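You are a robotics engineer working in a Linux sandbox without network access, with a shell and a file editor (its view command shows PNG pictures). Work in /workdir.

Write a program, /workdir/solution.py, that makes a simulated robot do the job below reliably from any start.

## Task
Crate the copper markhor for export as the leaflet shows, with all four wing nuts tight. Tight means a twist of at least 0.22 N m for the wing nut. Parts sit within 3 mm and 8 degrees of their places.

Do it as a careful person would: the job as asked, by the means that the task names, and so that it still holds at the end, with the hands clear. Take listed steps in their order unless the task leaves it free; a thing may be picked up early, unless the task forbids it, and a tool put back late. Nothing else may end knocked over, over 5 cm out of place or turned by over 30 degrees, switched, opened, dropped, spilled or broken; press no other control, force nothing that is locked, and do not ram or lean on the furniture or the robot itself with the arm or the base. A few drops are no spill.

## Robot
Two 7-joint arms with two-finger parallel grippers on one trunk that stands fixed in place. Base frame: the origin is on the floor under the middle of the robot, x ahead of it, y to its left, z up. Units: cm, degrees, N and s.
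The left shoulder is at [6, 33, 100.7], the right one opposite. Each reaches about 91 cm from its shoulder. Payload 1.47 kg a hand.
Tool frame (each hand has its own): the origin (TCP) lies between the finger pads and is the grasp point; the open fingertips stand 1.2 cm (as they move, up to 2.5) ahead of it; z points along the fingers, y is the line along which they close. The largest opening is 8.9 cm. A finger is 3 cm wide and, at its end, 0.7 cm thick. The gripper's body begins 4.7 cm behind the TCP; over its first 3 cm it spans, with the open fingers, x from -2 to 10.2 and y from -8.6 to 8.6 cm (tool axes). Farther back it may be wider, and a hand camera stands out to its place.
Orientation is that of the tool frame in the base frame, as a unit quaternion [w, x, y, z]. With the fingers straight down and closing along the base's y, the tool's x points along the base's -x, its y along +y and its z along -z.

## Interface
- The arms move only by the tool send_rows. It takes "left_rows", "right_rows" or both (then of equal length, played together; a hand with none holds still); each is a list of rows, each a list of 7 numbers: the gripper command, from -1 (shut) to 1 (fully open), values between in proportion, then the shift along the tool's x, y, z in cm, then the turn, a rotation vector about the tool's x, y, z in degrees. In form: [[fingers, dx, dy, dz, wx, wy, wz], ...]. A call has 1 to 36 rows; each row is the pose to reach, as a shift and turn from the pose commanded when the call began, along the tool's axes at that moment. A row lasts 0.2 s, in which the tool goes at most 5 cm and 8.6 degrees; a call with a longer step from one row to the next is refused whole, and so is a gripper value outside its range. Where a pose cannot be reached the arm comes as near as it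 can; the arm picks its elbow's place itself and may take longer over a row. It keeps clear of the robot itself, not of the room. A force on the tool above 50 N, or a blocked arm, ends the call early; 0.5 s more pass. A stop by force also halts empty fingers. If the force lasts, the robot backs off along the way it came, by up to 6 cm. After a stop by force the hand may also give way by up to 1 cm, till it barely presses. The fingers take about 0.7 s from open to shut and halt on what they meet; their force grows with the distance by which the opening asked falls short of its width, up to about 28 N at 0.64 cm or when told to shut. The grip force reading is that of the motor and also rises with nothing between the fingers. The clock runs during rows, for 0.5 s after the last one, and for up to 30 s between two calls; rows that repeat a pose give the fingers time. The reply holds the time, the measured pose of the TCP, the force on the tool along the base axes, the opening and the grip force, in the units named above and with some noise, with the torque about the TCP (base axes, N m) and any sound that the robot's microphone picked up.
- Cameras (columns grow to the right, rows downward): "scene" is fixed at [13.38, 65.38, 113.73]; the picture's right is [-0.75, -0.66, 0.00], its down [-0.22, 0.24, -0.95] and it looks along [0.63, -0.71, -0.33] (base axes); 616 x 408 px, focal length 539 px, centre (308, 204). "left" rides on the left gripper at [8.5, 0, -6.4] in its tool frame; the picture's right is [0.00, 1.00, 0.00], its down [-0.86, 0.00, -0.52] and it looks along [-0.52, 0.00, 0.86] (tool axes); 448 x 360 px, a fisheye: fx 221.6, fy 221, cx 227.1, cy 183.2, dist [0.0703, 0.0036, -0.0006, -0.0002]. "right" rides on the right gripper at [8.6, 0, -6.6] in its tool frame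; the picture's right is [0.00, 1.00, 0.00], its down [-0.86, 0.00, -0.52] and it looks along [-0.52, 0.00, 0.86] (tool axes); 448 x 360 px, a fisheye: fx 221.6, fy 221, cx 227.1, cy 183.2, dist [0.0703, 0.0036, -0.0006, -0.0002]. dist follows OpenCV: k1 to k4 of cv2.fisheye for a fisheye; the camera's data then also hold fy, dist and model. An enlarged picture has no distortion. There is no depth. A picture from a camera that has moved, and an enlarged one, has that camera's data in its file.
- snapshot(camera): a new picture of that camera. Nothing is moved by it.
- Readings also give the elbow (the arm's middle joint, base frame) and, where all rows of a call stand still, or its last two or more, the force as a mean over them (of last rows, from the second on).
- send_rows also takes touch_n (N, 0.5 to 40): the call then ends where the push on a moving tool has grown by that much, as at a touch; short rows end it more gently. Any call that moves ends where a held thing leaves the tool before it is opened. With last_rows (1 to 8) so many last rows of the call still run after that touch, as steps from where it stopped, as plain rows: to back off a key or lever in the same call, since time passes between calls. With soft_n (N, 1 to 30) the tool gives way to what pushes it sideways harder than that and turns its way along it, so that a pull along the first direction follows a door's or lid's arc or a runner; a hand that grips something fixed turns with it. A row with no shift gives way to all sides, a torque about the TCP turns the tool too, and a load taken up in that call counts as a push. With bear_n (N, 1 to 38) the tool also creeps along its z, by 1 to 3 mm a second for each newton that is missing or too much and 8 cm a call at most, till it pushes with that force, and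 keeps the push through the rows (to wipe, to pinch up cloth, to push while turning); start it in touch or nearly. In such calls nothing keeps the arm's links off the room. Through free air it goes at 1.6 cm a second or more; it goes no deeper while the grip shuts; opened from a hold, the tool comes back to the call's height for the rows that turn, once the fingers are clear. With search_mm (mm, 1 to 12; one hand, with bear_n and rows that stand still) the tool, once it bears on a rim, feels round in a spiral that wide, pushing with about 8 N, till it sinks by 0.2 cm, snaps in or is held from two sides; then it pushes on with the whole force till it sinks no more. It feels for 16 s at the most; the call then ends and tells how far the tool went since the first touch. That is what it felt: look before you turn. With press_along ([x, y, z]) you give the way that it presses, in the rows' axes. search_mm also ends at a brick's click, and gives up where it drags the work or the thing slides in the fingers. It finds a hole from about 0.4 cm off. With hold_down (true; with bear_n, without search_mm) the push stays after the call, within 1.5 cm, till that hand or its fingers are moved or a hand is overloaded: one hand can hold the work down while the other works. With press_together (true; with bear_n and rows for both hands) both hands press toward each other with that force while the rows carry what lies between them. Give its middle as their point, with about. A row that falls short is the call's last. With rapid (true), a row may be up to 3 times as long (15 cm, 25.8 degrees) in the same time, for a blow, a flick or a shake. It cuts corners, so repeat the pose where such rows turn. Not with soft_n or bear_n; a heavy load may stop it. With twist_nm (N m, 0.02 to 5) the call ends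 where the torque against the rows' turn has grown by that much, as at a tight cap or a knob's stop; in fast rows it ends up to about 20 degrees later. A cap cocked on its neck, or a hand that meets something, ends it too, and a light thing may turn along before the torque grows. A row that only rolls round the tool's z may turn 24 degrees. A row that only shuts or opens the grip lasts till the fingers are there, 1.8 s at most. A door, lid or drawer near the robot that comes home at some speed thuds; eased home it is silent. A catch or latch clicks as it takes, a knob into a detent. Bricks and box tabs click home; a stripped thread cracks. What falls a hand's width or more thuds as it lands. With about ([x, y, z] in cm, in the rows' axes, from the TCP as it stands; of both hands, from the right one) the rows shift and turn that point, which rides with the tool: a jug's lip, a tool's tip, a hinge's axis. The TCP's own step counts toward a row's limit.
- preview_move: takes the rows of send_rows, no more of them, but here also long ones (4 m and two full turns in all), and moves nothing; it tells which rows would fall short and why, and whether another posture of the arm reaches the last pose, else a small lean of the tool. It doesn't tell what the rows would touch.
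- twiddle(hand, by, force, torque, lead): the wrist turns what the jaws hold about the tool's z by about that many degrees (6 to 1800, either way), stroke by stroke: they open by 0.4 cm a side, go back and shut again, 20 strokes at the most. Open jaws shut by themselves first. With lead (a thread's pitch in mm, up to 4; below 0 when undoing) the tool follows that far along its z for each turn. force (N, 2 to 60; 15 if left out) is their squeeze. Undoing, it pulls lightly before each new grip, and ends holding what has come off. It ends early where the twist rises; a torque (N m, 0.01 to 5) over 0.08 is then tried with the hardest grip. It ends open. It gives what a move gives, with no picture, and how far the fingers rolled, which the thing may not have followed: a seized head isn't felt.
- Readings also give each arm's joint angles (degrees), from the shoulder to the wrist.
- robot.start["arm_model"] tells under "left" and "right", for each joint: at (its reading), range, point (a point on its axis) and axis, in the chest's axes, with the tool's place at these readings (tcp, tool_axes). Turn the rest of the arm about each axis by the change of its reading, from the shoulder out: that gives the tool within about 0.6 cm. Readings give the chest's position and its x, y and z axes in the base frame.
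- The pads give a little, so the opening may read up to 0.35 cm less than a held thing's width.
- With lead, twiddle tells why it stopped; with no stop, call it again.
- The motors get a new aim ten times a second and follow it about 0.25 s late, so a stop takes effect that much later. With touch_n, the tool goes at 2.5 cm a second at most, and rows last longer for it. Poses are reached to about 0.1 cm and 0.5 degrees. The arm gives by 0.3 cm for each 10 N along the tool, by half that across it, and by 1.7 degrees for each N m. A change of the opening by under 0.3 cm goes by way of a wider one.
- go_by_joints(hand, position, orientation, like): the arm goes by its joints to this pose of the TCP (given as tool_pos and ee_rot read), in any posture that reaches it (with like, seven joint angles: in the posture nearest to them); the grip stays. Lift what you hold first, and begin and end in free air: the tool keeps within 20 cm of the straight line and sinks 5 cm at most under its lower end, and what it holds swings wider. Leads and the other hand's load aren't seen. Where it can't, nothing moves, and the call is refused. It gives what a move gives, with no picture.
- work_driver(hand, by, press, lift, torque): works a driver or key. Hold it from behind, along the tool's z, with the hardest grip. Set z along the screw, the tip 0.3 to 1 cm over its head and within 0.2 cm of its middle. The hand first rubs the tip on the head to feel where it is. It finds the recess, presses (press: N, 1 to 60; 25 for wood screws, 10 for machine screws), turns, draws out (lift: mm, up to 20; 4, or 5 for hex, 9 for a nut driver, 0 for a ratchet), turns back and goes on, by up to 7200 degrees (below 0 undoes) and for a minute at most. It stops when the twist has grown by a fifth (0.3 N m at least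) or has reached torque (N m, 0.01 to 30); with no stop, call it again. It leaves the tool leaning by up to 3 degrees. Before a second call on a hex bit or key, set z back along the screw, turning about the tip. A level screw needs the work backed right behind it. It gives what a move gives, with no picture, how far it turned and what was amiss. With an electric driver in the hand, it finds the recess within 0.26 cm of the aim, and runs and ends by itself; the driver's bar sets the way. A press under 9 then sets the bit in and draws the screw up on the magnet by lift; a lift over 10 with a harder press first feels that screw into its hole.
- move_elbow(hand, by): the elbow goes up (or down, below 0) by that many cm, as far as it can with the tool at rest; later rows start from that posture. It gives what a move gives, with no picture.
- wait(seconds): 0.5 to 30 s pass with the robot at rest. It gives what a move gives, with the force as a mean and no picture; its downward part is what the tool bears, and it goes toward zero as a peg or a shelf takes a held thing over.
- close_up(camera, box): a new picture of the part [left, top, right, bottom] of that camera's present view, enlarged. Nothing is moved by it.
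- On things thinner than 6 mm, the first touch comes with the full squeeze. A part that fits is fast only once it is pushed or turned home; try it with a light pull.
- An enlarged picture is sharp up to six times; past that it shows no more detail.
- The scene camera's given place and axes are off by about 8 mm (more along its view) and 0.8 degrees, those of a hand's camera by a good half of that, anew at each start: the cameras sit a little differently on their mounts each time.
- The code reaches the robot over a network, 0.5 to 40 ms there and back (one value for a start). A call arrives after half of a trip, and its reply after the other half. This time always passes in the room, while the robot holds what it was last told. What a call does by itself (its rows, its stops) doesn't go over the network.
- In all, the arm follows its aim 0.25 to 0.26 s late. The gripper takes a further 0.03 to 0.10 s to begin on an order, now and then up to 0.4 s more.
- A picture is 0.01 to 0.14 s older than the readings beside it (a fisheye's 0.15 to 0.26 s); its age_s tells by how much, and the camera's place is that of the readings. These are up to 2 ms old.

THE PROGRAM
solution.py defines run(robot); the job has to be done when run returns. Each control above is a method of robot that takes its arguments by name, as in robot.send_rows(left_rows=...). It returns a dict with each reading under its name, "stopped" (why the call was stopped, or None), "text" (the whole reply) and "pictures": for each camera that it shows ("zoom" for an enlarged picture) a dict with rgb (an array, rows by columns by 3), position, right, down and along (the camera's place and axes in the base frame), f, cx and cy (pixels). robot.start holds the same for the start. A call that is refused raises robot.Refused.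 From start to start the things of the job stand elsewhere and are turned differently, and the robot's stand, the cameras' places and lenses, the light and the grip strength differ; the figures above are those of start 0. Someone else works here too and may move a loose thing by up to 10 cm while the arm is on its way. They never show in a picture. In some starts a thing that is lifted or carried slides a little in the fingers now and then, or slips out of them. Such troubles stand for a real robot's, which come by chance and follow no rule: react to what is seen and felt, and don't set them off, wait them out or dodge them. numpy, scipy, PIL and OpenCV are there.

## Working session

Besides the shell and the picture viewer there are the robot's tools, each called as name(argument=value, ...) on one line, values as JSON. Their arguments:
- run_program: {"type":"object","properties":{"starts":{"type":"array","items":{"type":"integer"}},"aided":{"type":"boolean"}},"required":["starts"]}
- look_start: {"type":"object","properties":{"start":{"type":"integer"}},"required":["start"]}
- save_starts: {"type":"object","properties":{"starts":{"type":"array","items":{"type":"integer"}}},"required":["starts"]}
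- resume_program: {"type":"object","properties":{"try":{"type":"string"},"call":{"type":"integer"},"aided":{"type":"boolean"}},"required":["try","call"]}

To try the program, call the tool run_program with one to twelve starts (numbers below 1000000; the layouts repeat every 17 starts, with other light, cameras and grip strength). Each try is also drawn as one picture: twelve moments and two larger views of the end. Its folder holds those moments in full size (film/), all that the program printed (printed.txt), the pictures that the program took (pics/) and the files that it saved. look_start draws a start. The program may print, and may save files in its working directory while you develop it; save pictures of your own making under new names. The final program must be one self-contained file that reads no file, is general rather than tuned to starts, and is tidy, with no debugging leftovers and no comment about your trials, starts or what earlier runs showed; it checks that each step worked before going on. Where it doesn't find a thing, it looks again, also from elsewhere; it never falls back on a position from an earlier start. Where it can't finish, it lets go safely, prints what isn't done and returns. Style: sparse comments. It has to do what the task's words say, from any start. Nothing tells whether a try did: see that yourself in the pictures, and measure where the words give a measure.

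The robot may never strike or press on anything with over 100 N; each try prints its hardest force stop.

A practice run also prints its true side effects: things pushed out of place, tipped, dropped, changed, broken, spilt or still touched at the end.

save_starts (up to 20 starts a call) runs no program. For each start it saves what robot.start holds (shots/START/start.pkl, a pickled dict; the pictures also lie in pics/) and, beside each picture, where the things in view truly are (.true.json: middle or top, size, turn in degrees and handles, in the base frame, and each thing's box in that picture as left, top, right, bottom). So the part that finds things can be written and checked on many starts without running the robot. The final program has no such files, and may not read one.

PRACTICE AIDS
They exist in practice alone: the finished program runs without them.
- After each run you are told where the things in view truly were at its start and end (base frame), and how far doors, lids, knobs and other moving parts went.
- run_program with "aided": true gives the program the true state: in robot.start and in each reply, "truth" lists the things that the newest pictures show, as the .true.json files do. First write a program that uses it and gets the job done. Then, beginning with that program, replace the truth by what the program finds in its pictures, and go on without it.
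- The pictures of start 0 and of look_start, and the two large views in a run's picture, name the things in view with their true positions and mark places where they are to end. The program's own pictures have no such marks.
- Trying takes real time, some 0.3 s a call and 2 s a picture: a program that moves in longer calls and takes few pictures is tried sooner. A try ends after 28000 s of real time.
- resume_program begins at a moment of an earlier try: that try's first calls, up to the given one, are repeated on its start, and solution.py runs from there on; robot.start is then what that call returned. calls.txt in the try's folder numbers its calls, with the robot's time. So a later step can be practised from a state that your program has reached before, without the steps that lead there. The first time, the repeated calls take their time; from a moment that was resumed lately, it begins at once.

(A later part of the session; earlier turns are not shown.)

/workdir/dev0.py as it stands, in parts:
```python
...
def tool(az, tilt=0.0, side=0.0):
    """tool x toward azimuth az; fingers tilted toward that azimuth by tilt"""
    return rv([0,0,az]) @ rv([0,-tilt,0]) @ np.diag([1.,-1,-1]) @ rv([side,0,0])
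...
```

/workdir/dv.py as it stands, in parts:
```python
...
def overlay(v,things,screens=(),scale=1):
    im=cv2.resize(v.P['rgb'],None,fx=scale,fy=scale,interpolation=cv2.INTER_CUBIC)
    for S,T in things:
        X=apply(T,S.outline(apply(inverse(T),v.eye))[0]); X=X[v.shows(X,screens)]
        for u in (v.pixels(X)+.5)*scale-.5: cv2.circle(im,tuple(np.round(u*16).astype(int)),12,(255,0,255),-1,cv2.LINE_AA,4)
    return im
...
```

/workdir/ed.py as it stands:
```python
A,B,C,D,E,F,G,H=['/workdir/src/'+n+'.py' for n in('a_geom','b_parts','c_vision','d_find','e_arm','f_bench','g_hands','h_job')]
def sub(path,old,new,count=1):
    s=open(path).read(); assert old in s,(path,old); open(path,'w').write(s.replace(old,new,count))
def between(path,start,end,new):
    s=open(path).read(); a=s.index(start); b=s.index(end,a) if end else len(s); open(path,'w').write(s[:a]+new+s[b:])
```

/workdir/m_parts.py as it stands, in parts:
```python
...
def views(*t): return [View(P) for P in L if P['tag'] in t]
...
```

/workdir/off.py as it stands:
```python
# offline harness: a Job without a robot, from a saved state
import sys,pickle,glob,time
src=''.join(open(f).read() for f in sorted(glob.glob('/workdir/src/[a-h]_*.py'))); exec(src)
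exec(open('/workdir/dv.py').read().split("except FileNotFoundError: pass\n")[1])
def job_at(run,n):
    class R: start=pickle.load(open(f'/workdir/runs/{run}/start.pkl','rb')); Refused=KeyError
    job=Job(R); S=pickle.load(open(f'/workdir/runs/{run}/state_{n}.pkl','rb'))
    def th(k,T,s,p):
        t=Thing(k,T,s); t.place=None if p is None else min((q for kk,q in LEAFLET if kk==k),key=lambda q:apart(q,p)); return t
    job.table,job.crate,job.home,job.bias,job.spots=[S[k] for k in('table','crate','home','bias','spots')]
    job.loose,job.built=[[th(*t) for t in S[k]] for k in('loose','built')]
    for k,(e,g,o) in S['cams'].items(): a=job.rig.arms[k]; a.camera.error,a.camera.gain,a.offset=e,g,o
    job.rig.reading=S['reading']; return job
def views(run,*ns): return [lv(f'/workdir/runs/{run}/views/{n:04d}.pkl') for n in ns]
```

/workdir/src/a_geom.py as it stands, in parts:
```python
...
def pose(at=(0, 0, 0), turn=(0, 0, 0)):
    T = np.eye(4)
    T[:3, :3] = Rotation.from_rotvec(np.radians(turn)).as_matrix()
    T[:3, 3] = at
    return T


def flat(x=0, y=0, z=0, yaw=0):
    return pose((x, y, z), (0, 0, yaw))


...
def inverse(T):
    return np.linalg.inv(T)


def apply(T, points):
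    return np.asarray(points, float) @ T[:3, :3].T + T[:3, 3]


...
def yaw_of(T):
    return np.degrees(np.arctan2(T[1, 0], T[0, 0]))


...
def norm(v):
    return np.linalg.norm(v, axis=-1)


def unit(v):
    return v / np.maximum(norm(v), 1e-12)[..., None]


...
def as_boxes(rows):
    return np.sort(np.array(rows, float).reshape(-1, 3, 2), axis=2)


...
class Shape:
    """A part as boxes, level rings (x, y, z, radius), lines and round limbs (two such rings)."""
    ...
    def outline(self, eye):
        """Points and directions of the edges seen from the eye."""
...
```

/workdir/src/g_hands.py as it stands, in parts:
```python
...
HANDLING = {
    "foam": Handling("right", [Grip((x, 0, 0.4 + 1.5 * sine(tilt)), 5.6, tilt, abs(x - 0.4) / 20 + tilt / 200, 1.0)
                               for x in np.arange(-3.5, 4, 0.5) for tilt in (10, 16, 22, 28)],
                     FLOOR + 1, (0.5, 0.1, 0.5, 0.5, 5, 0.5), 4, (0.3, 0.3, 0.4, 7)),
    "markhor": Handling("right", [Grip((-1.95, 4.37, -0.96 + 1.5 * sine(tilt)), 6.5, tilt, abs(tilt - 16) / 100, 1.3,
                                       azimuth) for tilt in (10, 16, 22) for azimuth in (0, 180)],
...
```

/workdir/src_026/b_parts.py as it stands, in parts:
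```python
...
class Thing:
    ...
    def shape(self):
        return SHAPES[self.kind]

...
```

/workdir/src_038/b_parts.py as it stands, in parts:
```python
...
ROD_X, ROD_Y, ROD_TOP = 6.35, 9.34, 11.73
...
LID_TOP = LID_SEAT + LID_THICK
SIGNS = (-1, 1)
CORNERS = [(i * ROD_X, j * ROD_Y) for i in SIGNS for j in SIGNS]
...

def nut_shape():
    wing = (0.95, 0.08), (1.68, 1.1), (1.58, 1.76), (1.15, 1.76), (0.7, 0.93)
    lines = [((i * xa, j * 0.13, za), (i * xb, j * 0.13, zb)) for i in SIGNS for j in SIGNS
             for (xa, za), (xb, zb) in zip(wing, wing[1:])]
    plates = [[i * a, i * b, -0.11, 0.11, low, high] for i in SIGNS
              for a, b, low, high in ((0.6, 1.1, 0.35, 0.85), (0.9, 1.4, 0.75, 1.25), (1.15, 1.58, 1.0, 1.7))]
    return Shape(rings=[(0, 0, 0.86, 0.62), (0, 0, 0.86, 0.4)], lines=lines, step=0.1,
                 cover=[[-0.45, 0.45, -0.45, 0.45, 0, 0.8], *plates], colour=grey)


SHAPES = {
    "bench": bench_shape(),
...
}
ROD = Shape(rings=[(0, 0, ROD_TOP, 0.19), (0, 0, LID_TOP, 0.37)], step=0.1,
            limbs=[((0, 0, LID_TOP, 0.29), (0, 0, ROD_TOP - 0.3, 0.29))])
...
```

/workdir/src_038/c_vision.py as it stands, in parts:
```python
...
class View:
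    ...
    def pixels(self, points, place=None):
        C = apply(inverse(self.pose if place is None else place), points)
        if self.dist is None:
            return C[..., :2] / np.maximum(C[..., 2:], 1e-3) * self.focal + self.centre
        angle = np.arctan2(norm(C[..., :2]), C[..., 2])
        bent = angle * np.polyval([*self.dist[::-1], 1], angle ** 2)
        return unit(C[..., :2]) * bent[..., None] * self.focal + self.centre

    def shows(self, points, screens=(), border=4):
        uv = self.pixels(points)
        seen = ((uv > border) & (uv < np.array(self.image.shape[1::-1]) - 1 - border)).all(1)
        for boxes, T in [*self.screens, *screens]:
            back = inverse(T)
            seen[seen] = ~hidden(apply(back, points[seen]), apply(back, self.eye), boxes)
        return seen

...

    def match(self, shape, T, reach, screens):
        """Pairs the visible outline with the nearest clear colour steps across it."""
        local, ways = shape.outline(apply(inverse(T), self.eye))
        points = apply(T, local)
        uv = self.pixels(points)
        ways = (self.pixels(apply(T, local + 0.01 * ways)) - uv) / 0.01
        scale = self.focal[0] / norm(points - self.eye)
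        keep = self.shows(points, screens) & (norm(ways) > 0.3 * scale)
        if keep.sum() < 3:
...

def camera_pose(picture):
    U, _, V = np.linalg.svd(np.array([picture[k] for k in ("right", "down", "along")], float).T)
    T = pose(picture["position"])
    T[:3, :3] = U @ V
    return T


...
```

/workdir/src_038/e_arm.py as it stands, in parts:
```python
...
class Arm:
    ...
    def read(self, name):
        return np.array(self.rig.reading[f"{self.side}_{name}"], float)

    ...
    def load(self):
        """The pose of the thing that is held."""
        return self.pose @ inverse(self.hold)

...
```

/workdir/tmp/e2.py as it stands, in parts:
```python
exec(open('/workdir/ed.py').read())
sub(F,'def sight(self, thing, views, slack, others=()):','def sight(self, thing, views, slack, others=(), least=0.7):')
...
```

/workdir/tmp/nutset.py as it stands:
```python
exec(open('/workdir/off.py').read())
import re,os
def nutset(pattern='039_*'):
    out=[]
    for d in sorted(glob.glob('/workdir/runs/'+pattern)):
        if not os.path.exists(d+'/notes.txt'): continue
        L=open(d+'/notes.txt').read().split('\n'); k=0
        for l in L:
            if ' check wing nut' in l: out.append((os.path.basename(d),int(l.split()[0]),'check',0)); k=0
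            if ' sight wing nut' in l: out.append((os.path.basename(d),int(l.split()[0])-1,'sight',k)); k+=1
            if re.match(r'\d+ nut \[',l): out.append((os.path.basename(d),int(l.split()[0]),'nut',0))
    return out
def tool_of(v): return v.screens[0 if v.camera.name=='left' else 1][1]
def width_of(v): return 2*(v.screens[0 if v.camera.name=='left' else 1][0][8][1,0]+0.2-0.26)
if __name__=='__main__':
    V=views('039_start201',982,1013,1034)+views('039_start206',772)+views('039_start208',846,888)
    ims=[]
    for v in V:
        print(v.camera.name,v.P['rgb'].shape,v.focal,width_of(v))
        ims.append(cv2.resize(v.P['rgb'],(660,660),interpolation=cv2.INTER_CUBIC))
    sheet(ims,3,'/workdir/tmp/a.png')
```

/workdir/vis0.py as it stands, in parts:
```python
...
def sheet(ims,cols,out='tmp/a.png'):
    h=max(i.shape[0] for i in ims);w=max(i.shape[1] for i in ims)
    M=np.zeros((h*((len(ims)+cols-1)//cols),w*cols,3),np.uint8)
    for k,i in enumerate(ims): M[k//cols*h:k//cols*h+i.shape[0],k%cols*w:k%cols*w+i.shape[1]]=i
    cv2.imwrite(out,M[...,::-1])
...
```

View /workdir/tmp/a.png

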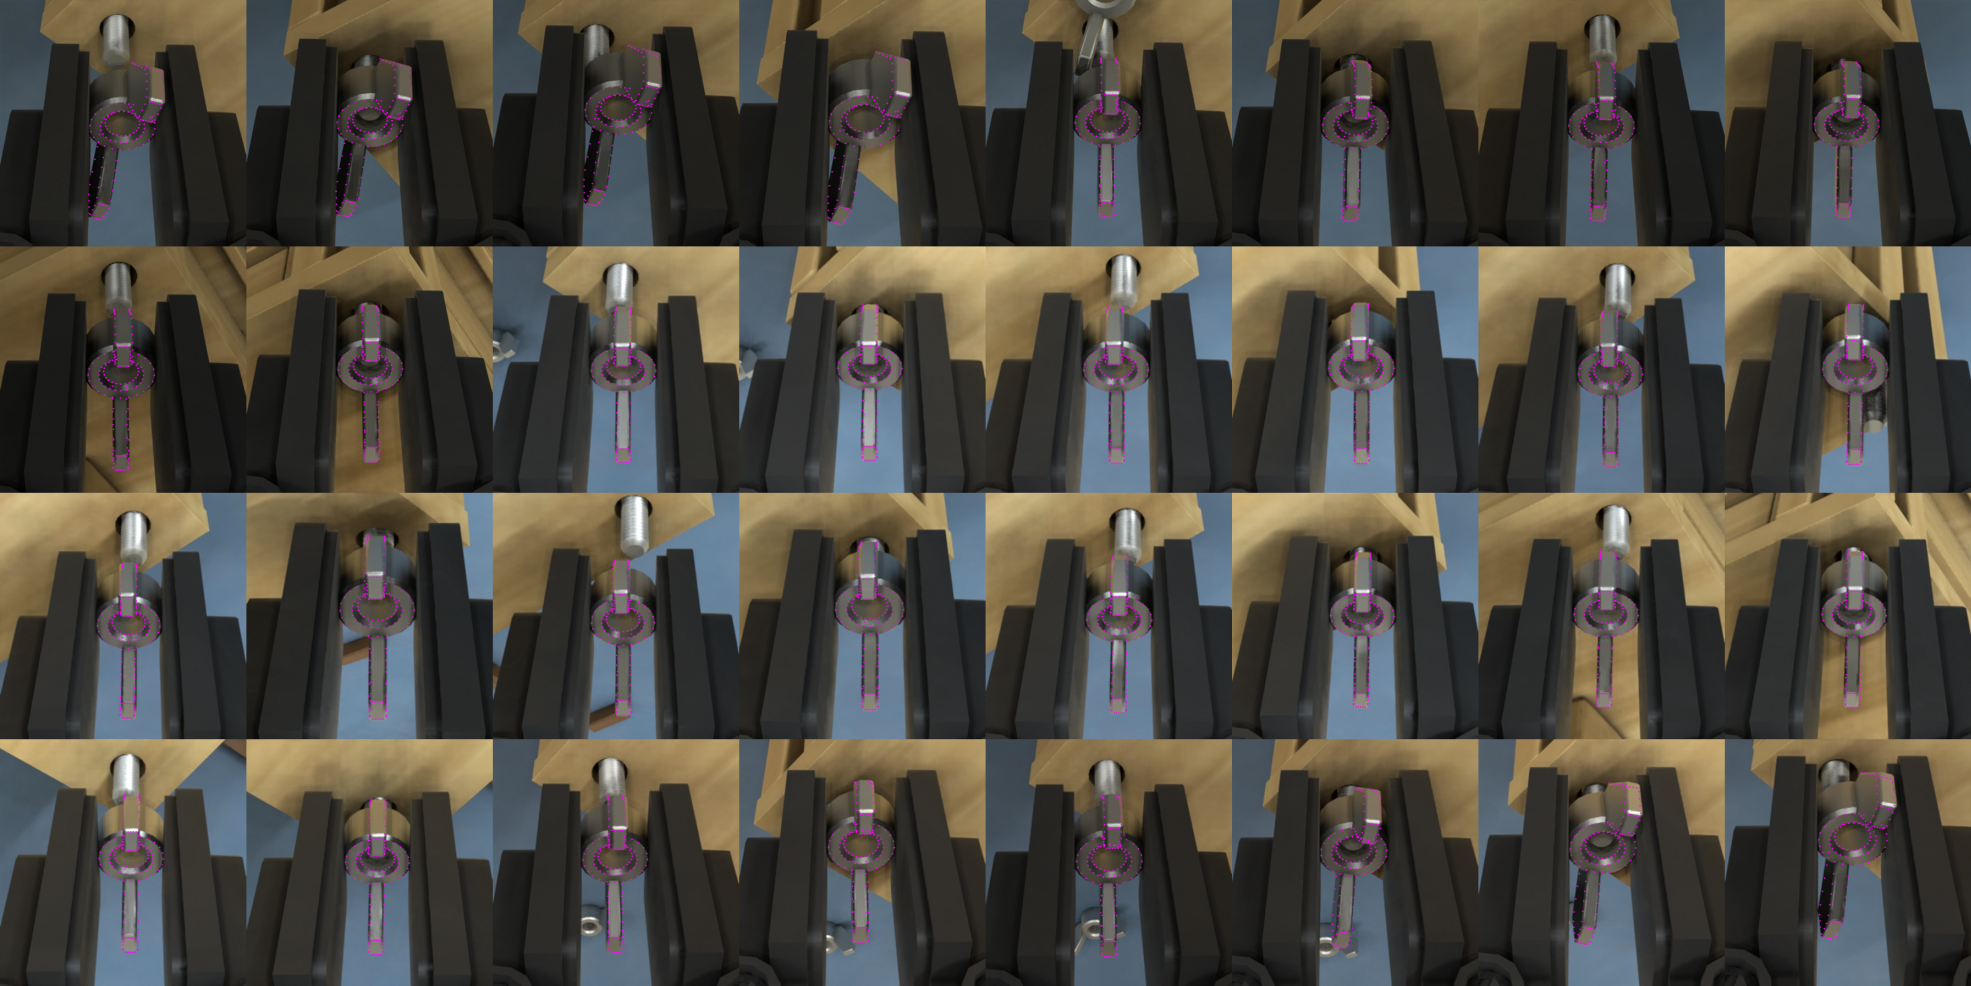

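```bash
cd /workdir; cat > tmp/e3.py <<'E'
exec(open('/workdir/ed.py').read())
between(B,'def nut_shape():','SHAPES = {','''def nut_shape(close=False):
    """From close by, the bore and the wings' ends show as well."""
    wing = (0.95, 0.08), (1.68, 1.1), (1.58, 1.76), (1.15, 1.76), (0.7, 0.93)
    rings = [(0, 0, 0.86, 0.62), (0, 0, 0.86, 0.41)]
    lines = [((i * xa, j * 0.135, za), (i * xb, j * 0.135, zb)) for i in SIGNS for j in SIGNS
             for (xa, za), (xb, zb) in zip(wing, wing[1:])]
    if close:
        rings.append((0, 0, 0.77, 0.33))
        lines += [((i * x, y, z), (i * x, y + 0.06, z)) for i in SIGNS for x, z in wing[2:4]
                  for y in (-0.12, -0.06, 0, 0.06)]
    plates = [[i * a, i * b, -0.11, 0.11, low, high] for i in SIGNS
              for a, b, low, high in ((0.6, 1.1, 0.35, 0.85), (0.9, 1.4, 0.75, 1.25), (1.15, 1.58, 1.0, 1.7))]
    hub = [-0.45, 0.45, -0.45, 0.45, 0, 0.75]
    return Shape(rings=rings, lines=lines, cover=[hub, *plates], step=0.2 if close else 0.1, colour=grey)


''')
sub(B,'ROD = Shape(','CLOSE_NUT = nut_shape(close=True)\nROD = Shape(')
sub(C,'''def camera_pose(picture):''','''def camera_pose(picture):''')
sub(C,'''    def match(self, shape, T, reach, screens):''','''    def agreement(self, points, ways, blur):
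        """How well the picture's edges at these points run along these ways, from 0 to 1."""
        uv = self.pixels(points).astype(np.float32)
        u, v = np.split(unit(self.pixels(points + 0.01 * ways) - uv), 2, axis=-1)
        image = cv2.GaussianBlur(self.image * self.camera.gain, (0, 0), blur) * blur / 8
        gu, gv = (cv2.remap(cv2.Sobel(image, -1, 1 - k, k), uv[..., 0], uv[..., 1], cv2.INTER_LINEAR) for k in (0, 1))
        across, lengthwise = norm(gu * v - gv * u), norm(gu * u + gv * v)
        return np.maximum(across - lengthwise, 0) / (across + lengthwise + 2)

    def match(self, shape, T, reach, screens):''')
s=open(C).read().rstrip('\n')+'''


def trace(shape, T, view, slack, screens=()):
    """For small, shiny things: tries many poses round T and closes in on the best; gives it, and its share."""
    dice, slack, x = np.random.default_rng(0), np.add(slack, 1e-6), np.zeros((1, 6))
    for spread, blur in (1, 4), (0.4, 3), (0.2, 2), (0.1, 1.5), (0.04, 1.2):
        best = T @ pose(x[0, :3], x[0, 3:])
        local, ways = shape.outline(apply(inverse(best), view.eye))
        seen = view.shows(apply(best, local), screens)
        if seen.mean() < 0.3:
            return T, 0
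        x = np.r_[x, dice.choice(x, 2000) + dice.normal(0, spread * slack, (2000, 6))]
        turns = (T[:3, :3] @ Rotation.from_rotvec(np.radians(x[:, 3:])).as_matrix()).transpose(0, 2, 1)
        shares = view.agreement(local[seen] @ turns + apply(T, x[:, None, :3]), ways[seen] @ turns, blur).mean(1) / 0.6
        order = np.argsort(norm(x / slack) ** 2 / 60 - shares)
        x = x[order[:40]]
    return T @ pose(x[0, :3], x[0, 3:]), shares[order[0]]


'''
open(C,'w').write(s)
E
python3 tmp/e3.py; cat > tmp/nut3.py <<'E'
import os; os.environ['OMP_NUM_THREADS']='1'; os.environ['OPENBLAS_NUM_THREADS']='1'
__n=__name__; __name__='x'
exec(open('/workdir/tmp/nutset.py').read()); __name__=__n
cv2.setNumThreads(1)
HOLD=HANDLING['wing nut'].grips[0].hold
def P(s): v=[float(t) for t in re.findall(r'-?\d+\.\d+',s)]; return pose(v[:3],v[3:])
def crate_at(run,n):
    L=[l for l in open(f'/workdir/runs/{run}/notes.txt') if re.match(r'\d+ crate ',l) and int(l.split()[0])<=n]
    return P(L[-1].split('<')[1])
def rod_at(run,n,near):
    C=crate_at(run,n); return min((C@flat(*c) for c in CORNERS),key=lambda R:norm((R-near)[:2,3]))
def one(a):
    run,n,kind,k=a; v,=views(run,n); tool=tool_of(v); T0=tool@inverse(HOLD); rod=rod_at(run,n,tool)
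    if width_of(v)<1.6:
        T,s=trace(CLOSE_NUT,T0,v,(.3,.1,.12,.7,2,10))
        if T0[2,3]>rod[2,3]+ROD_TOP+.3:
            R,r=trace(ROD,rod,v,(.3,.3,0,0,0,0),[(CLOSE_NUT.boxes,T)])
            return 'high',T,s,R,r,rod,T0,overlay(v,[(CLOSE_NUT,T),(ROD,R)])
        return 'low',T,s,None,0,rod,T0,None
    G=flat(*apply(rod,(0,0,ROD_TOP-.6)),yaw_of(tool))
    T,s=trace(CLOSE_NUT,G,v,(.3,.3,.15,2,2,10))
    return 'free',T,s,None,0,rod,G,overlay(v,[(CLOSE_NUT,T)])
if __name__=='__main__':
    from multiprocessing import Pool
    H=[a for a in nutset() if a[2]=='sight']; R=Pool(2).map(one,H)
    pickle.dump((H,R),open('/workdir/tmp/nut3.pkl','wb'))
    for a,(w,T,s,Rd,r,rod,T0,_) in zip(H,R):
        if w=='high': last=Rd; print('\n',a[0][-3:],a[1],'%.2f'%s,(inverse(T0)@T)[:3,3],'rod %.2f'%r,(Rd-rod)[:2,3],end=' ')
        else: print(w,'%.2f'%s,(T[:3,3]-last[:3,3]-(0,0,ROD_TOP-.6))@T0[:3,:3],end=' ')
    sheet([r[-1][:220,110:340] for r in R if r[0]=='high'],10,'/workdir/tmp/a.png',.85)
E
python3 tmp/nut3.py
```

```text
 200 662 0.90 [-0.22  0.02 -0.12] rod 0.94 [-0.08 -0.05] low 0.94 [-0.04  0.04  0.05] free 0.95 [-0.18  0.06 -0.12] 
 200 698 0.93 [-0.02  0.04  0.08] rod 0.89 [0.11 0.03] low 0.97 [-0.11 -0.03 -0.16] free 0.95 [ 0.03 -0.03 -0.03] 
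 200 740 0.95 [-0.13  0.06  0.11] rod 0.80 [-0.08  0.04] low 0.99 [-0.38  0.07 -0.23] free 0.92 [-0.12  0.04  0.01] 
 200 782 0.93 [0.02 0.05 0.01] rod 0.78 [ 0.01 -0.04] low 0.99 [-0.25  0.   -0.18] free 0.98 [-0.11 -0.03 -0.03] 
 201 982 0.89 [-0.1  -0.06  0.09] rod 0.80 [ 0.14 -0.16] low 0.92 [ 0.01  0.05 -0.14] 
 201 997 0.91 [-0.06 -0.08  0.07] rod 0.80 [ 0.04 -0.08] low 0.94 [ 1.14 -0.4   0.57] free 0.38 [ 0.32  0.28 -0.11] free 0.00 [-0.22 18.79  0.14] free 0.00 [-0.21 18.67 -0.04] 
 201 1087 0.99 [-0.05 -0.01 -0.01] rod 0.65 [-0.31 -0.07] low 0.97 [-0.31 -0.06 -0.15] free 0.95 [-0.16 -0.1  -0.01] 
 201 1127 0.96 [-0.07 -0.05  0.05] rod 0.89 [0.05 0.04] low 1.00 [-0.16  0.01 -0.11] free 0.94 [-0.05 -0.03 -0.07] 
 201 1162 0.92 [-0.05 -0.06  0.01] rod 0.88 [-0.04  0.09] low 1.00 [-0.26  0.03 -0.21] free 0.94 [-0.05  0.06 -0.05] 
 202 727 0.94 [-0.09 -0.05  0.06] rod 0.84 [-0.02 -0.13] low 1.02 [-0.06  0.08 -0.14] free 0.97 [0.11 0.09 0.01] 
 202 769 0.94 [-0.12 -0.03 -0.03] rod 0.84 [0.18 0.07] low 1.02 [-0.23  0.1  -0.1 ] free 0.87 [-0.1   0.11 -0.03] 
 202 805 0.92 [-0.23 -0.01  0.04] rod 0.84 [0.   0.06] low 0.96 [-0.21 -0.   -0.09] free 0.94 [-0.1   0.01 -0.02] 
 202 882 0.92 [-0.14 -0.   -0.03] rod 0.81 [-0.02 -0.15] low 0.93 [-0.21  0.01 -0.11] free 0.96 [-0.14  0.01 -0.06] 
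 203 706 0.94 [-0.06 -0.03  0.09] rod 0.82 [-0.04 -0.19] low 1.01 [-0.05  0.09 -0.21] free 0.98 [ 0.14  0.05 -0.02] 
 203 743 0.97 [-0.09  0.    0.06] rod 0.84 [ 0.04 -0.07] low 1.01 [-0.28 -0.1  -0.15] free 0.93 [-0.16 -0.08 -0.02] 
 203 821 0.86 [-0.1  -0.   -0.12] rod 0.86 [-0.03 -0.03] low 0.96 [-0.01  0.    0.05] free 0.95 [-0.18 -0.02 -0.11] 
 203 861 0.97 [0.01 0.01 0.03] rod 0.82 [-0.06 -0.17] low 1.04 [-0.26  0.08 -0.18] free 0.95 [-0.04  0.08  0.03] 
 204 776 0.98 [-0.   -0.01 -0.  ] rod 0.75 [ 0.08 -0.03] low 1.01 [-0.08  0.04 -0.19] free 0.99 [ 0.04  0.04 -0.07] 
 204 816 0.97 [-0.15 -0.   -0.03] rod 0.76 [0.19 0.12] low 1.02 [-0.16  0.01 -0.15] free 0.95 [-0.04  0.02 -0.06] 
 204 856 0.98 [-0.01  0.01 -0.  ] rod 0.72 [-0.05  0.14] low 1.03 [-0.33  0.08 -0.18] free 0.93 [-0.17  0.1  -0.06] 
 204 893 1.00 [-0.01  0.    0.04] rod 0.93 [ 0.04 -0.09] low 0.99 [-0.26 -0.23 -0.19] free 0.95 [ 0.02 -0.23  0.08] 
 205 772 1.01 [-0.16  0.02  0.03] rod 0.89 [-0.14 -0.15] low 1.02 [-0.05  0.02 -0.14] free 0.98 [ 0.03 -0.03 -0.03] 
 205 814 0.96 [-0.11  0.    0.02] rod 0.85 [-0.06 -0.04] low 1.05 [-0.21 -0.01 -0.23] free 1.01 [-0.04  0.01 -0.06] 
 205 893 0.85 [0.02 0.01 0.  ] rod 0.81 [-0.05  0.06] low 0.89 [0.22 0.02 0.17] free 0.97 [-0.06  0.01 -0.12] 
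 205 935 1.00 [-0.04 -0.01 -0.1 ] rod 0.86 [-0.03 -0.19] low 1.02 [-0.05  0.08 -0.09] free 0.97 [-0.06  0.09 -0.09] 
 206 716 0.96 [ 0.01 -0.06 -0.02] rod 0.90 [-0.08  0.02] low 1.00 [-0.03  0.01 -0.07] free 0.94 [ 0.08  0.01 -0.01] 
 206 757 0.91 [-0.09 -0.03 -0.04] rod 0.77 [0.04 0.02] low 0.95 [ 0.54 -0.32  0.2 ] 
 206 772 0.89 [-0.03 -0.06  0.08] rod 0.82 [0.12 0.1 ] low 0.93 [ 1.03  0.23 -0.28] 
 206 788 0.92 [ 0.   -0.01  0.08] rod 0.78 [-0.01  0.03] low 0.92 [ 0.21 -0.12  0.48] low 0.99 [-1.21  0.09  0.77] low 0.97 [ 0.25 -0.16  0.49] free 0.39 [ 0.12 -0.14 -0.05] free 0.00 [-12.75 -18.52   0.2 ] free 0.00 [-12.85 -18.65   0.08] 
 206 908 0.93 [-0.06 -0.02  0.08] rod 0.82 [0.05 0.1 ] low 0.99 [-0.22  0.05 -0.15] free 0.96 [0.03 0.02 0.04] 
 206 947 0.93 [-0.09 -0.06 -0.07] rod 0.80 [0.04 0.18] low 0.98 [-0.07 -0.02 -0.05] free 0.92 [-0.08 -0.02 -0.05] 
 206 1140 0.93 [-0.   -0.07 -0.14] rod 0.90 [-0.03 -0.04] low 0.95 [-0.03  0.02 -0.03] free 0.98 [-0.13  0.02 -0.11] 
 207 746 1.00 [-0.07 -0.01 -0.02] rod 0.82 [-0.04 -0.08] low 1.02 [-0.13 -0.   -0.07] free 0.98 [-0.02 -0.04 -0.  ] 
 207 783 0.96 [ 0.01 -0.05  0.07] rod 0.86 [-0.   0.1] low 1.00 [-0.25 -0.02 -0.18] free 0.91 [-0.09 -0.01 -0.06] 
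 207 823 0.97 [ 0.03 -0.05 -0.05] rod 0.84 [-0.08  0.06] low 1.01 [-0.26 -0.02 -0.17] free 0.95 [-0.11 -0.   -0.08] 
 207 859 0.97 [-0.07 -0.04  0.08] rod 0.89 [ 0.04 -0.05] low 0.98 [-0.08  0.05 -0.11] free 0.98 [-0.01  0.02 -0.03] 
 208 809 0.90 [ 0.08 -0.01 -0.01] rod 0.78 [-0.17 -0.06] low 0.85 [ 0.52 -0.4   0.18] 
 208 827 0.81 [0.05 0.03 0.02] rod 0.83 [-0.06 -0.08] low 0.84 [-0.01  0.04 -0.15] 
 208 846 0.88 [-0.04  0.02  0.02] rod 0.00 [0. 0.] low 0.83 [ 0.81 -0.25  0.52] 
 208 865 0.84 [-0.01 -0.    0.04] rod 0.60 [-0.08 -0.12] low 0.81 [ 1.62 -0.42  0.16] 
 208 881 0.91 [-0.05  0.01  0.05] rod 0.00 [0. 0.] low 0.86 [ 2.09 -0.08 -0.4 ] free 0.37 [-0.15  0.21 -0.04] free 0.00 [-0.46 18.54  0.07] free 0.00 [-0.35 18.39  0.11] 
 208 952 0.87 [-0.04  0.   -0.07] rod 0.84 [-0.13 -0.12] low 0.93 [-0.22  0.21 -0.18] free 0.96 [-0.06  0.22 -0.06] 
 208 991 0.97 [-0.03  0.01 -0.  ] rod 0.81 [-0.06  0.01] low 0.97 [-0.24 -0.03 -0.17] free 0.92 [-0.1  -0.02 -0.07] 
 208 1031 0.90 [0.24 0.02 0.01] rod 0.78 [-0.08  0.05] low 0.92 [-0.28  0.03 -0.2 ] free 0.89 [-0.11  0.06 -0.04] 
 209 766 0.99 [-0.16  0.06  0.09] rod 0.88 [-0.06 -0.12] low 0.98 [-0.07  0.24 -0.16] free 0.94 [ 0.11  0.26 -0.01] 
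 209 805 1.00 [0.04 0.05 0.04] rod 0.89 [ 0.04 -0.04] low 1.01 [-0.13  0.4  -0.17] free 0.93 [0.1  0.35 0.02] 
 209 844 0.94 [-0.06  0.04 -0.1 ] rod 0.84 [-0.02 -0.03] low 1.00 [-0.12 -0.04 -0.06] free 0.98 [-0.17 -0.04 -0.13] 
 209 881 0.99 [-0.07  0.06  0.07] rod 0.83 [-0.04 -0.25] low 1.00 [-0.2  -0.06 -0.18] free 1.02 [-0.06 -0.08 -0.04] 
 210 938 0.99 [-0.28 -0.   -0.02] rod 0.84 [-0.16  0.  ] low 1.01 [-0.11  0.04  0.03] free 0.99 [-0.24  0.02 -0.09] 
 210 977 0.96 [-0.18 -0.03  0.03] rod 0.86 [ 0.09 -0.04] low 1.03 [-0.17 -0.04 -0.21] free 0.95 [ 0.01  0.02 -0.04] 
 210 1016 1.00 [-0.14 -0.04  0.03] rod 0.85 [-0.01 -0.04] low 1.05 [-0.18  0.03 -0.18] free 0.89 [ 0.01  0.06 -0.01] 
 210 1054 0.92 [-0.03 -0.03  0.02] rod 0.82 [-0.07 -0.18] low 1.02 [-0.08  0.02 -0.15] free 0.98 [ 0.03 -0.02 -0.04] 
 211 644 0.99 [-0.07  0.01  0.05] rod 0.88 [-0.11 -0.1 ] low 1.02 [-0.14 -0.02 -0.14] free 0.95 [-0.05 -0.01 -0.08] 
 211 684 0.96 [ 0.1  -0.02 -0.2 ] rod 0.90 [0.02 0.01] low 1.00 [ 0.01 -0.04 -0.01] free 0.99 [-0.06 -0.05 -0.09] 
 211 726 1.00 [-0.13  0.01 -0.09] rod 0.90 [-0.01  0.01] low 1.02 [ 0.03  0.01 -0.03] free 0.93 [0.07 0.03 0.  ] 
 211 762 0.93 [ 0.05  0.   -0.04] rod 0.78 [ 0.04 -0.09] low 0.99 [-0.18  0.11 -0.17] free 0.97 [0.03 0.14 0.03] 
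```

View /workdir/tmp/a.png

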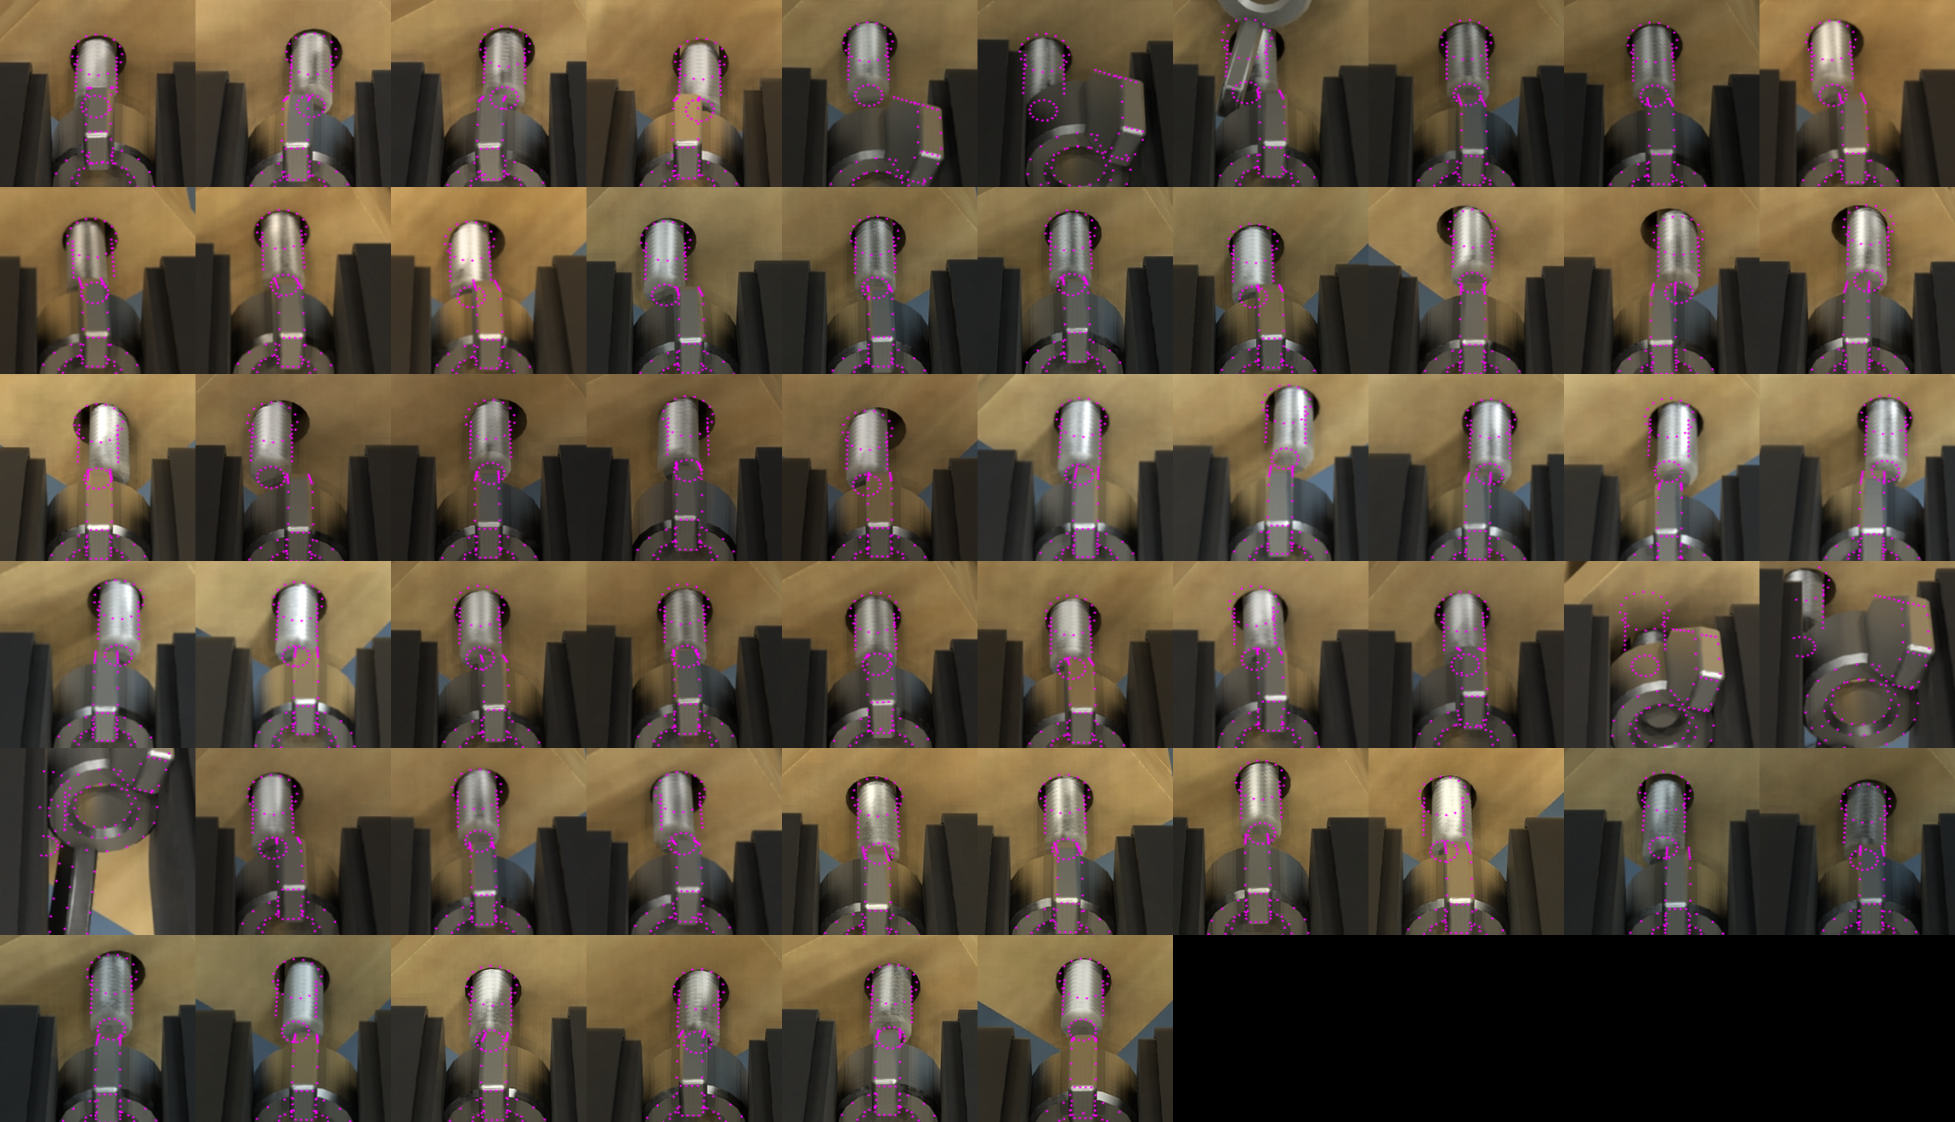

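```bash
cd /workdir; cat > tmp/nut4.py <<'E'
__m=__name__; __name__='x'
exec(open('/workdir/tmp/nut3.py').read()); __name__=__m
H,R=pickle.load(open('/workdir/tmp/nut3.pkl','rb'))
cases=[(H[i],R[i],R[i+1],R[i+2]) for i in range(len(R)-2) if (R[i][0],R[i+1][0],R[i+2][0])==('high','low','free') and R[i+2][2]>.8 and H[i][1]!=1087]
top=ROD_TOP-.15
M={'a':Shape(rings=[(0,0,top,.2)],step=.04,limbs=[((0,0,LID_TOP+.1,.3),(0,0,top-.12,.3))]),
   'b':Shape(rings=[(0,0,top,.2),(0,0,LID_TOP-.05,.38)],step=.04,limbs=[((0,0,LID_TOP+.1,.3),(0,0,top-.12,.3))],cover=[[-.25,.25,-.25,.25,LID_TOP,top-.1]]),
   'c':Shape(rings=[(0,0,top,.2),(0,0,top-.11,.3),(0,0,LID_TOP-.05,.38)],step=.04,limbs=[((0,0,LID_TOP+.1,.3),(0,0,top-.12,.3))],cover=[[-.2,.2,-.2,.2,LID_TOP,top-.12]])}
def two(c):
    a,hi,lo,fr=c; v,=views(a[0],a[1]); out={}
    for k,S in M.items():
        Rd,r=trace(S,hi[5],v,(.25,.25,0,0,0,0),[(CLOSE_NUT.boxes+[-.08,.08],hi[1]),(as_boxes([[-.6,.6,-.6,.6,0,.8]]),hi[1])])
        d=(lo[1][:3,3]-Rd[:3,3])@lo[6][:3,:3]; dz=(inverse(lo[6])@lo[1])[2,3]
        out[k]=(d[0]-dz*1.07,d[1],r,overlay(v,[(S,Rd)])[:200,130:330])
    return out
if __name__=='__main__':
    from multiprocessing import Pool
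    O=Pool(2).map(two,cases)
    for k in M:
        X=np.array([o[k][:3] for o in O]); print(k,X.mean(0),X.std(0),np.median(abs(X-np.median(X,0)),0),X[:,2].min())
    sheet([o[k][3] for k in M for o in O[8:28]],10,'/workdir/tmp/a.png',1)
E
python3 tmp/nut4.py
```

```text
a [-0.12  0.03  1.12] [0.24 0.13 0.1 ] [0.12 0.07 0.08] 0.9477634368168327
b [-0.08  0.02  0.94] [0.18 0.13 0.17] [0.14 0.08 0.11] 0.6049656129703558
c [-0.07  0.03  0.96] [0.2  0.1  0.07] [0.1  0.04 0.04] 0.8075510093259629
```

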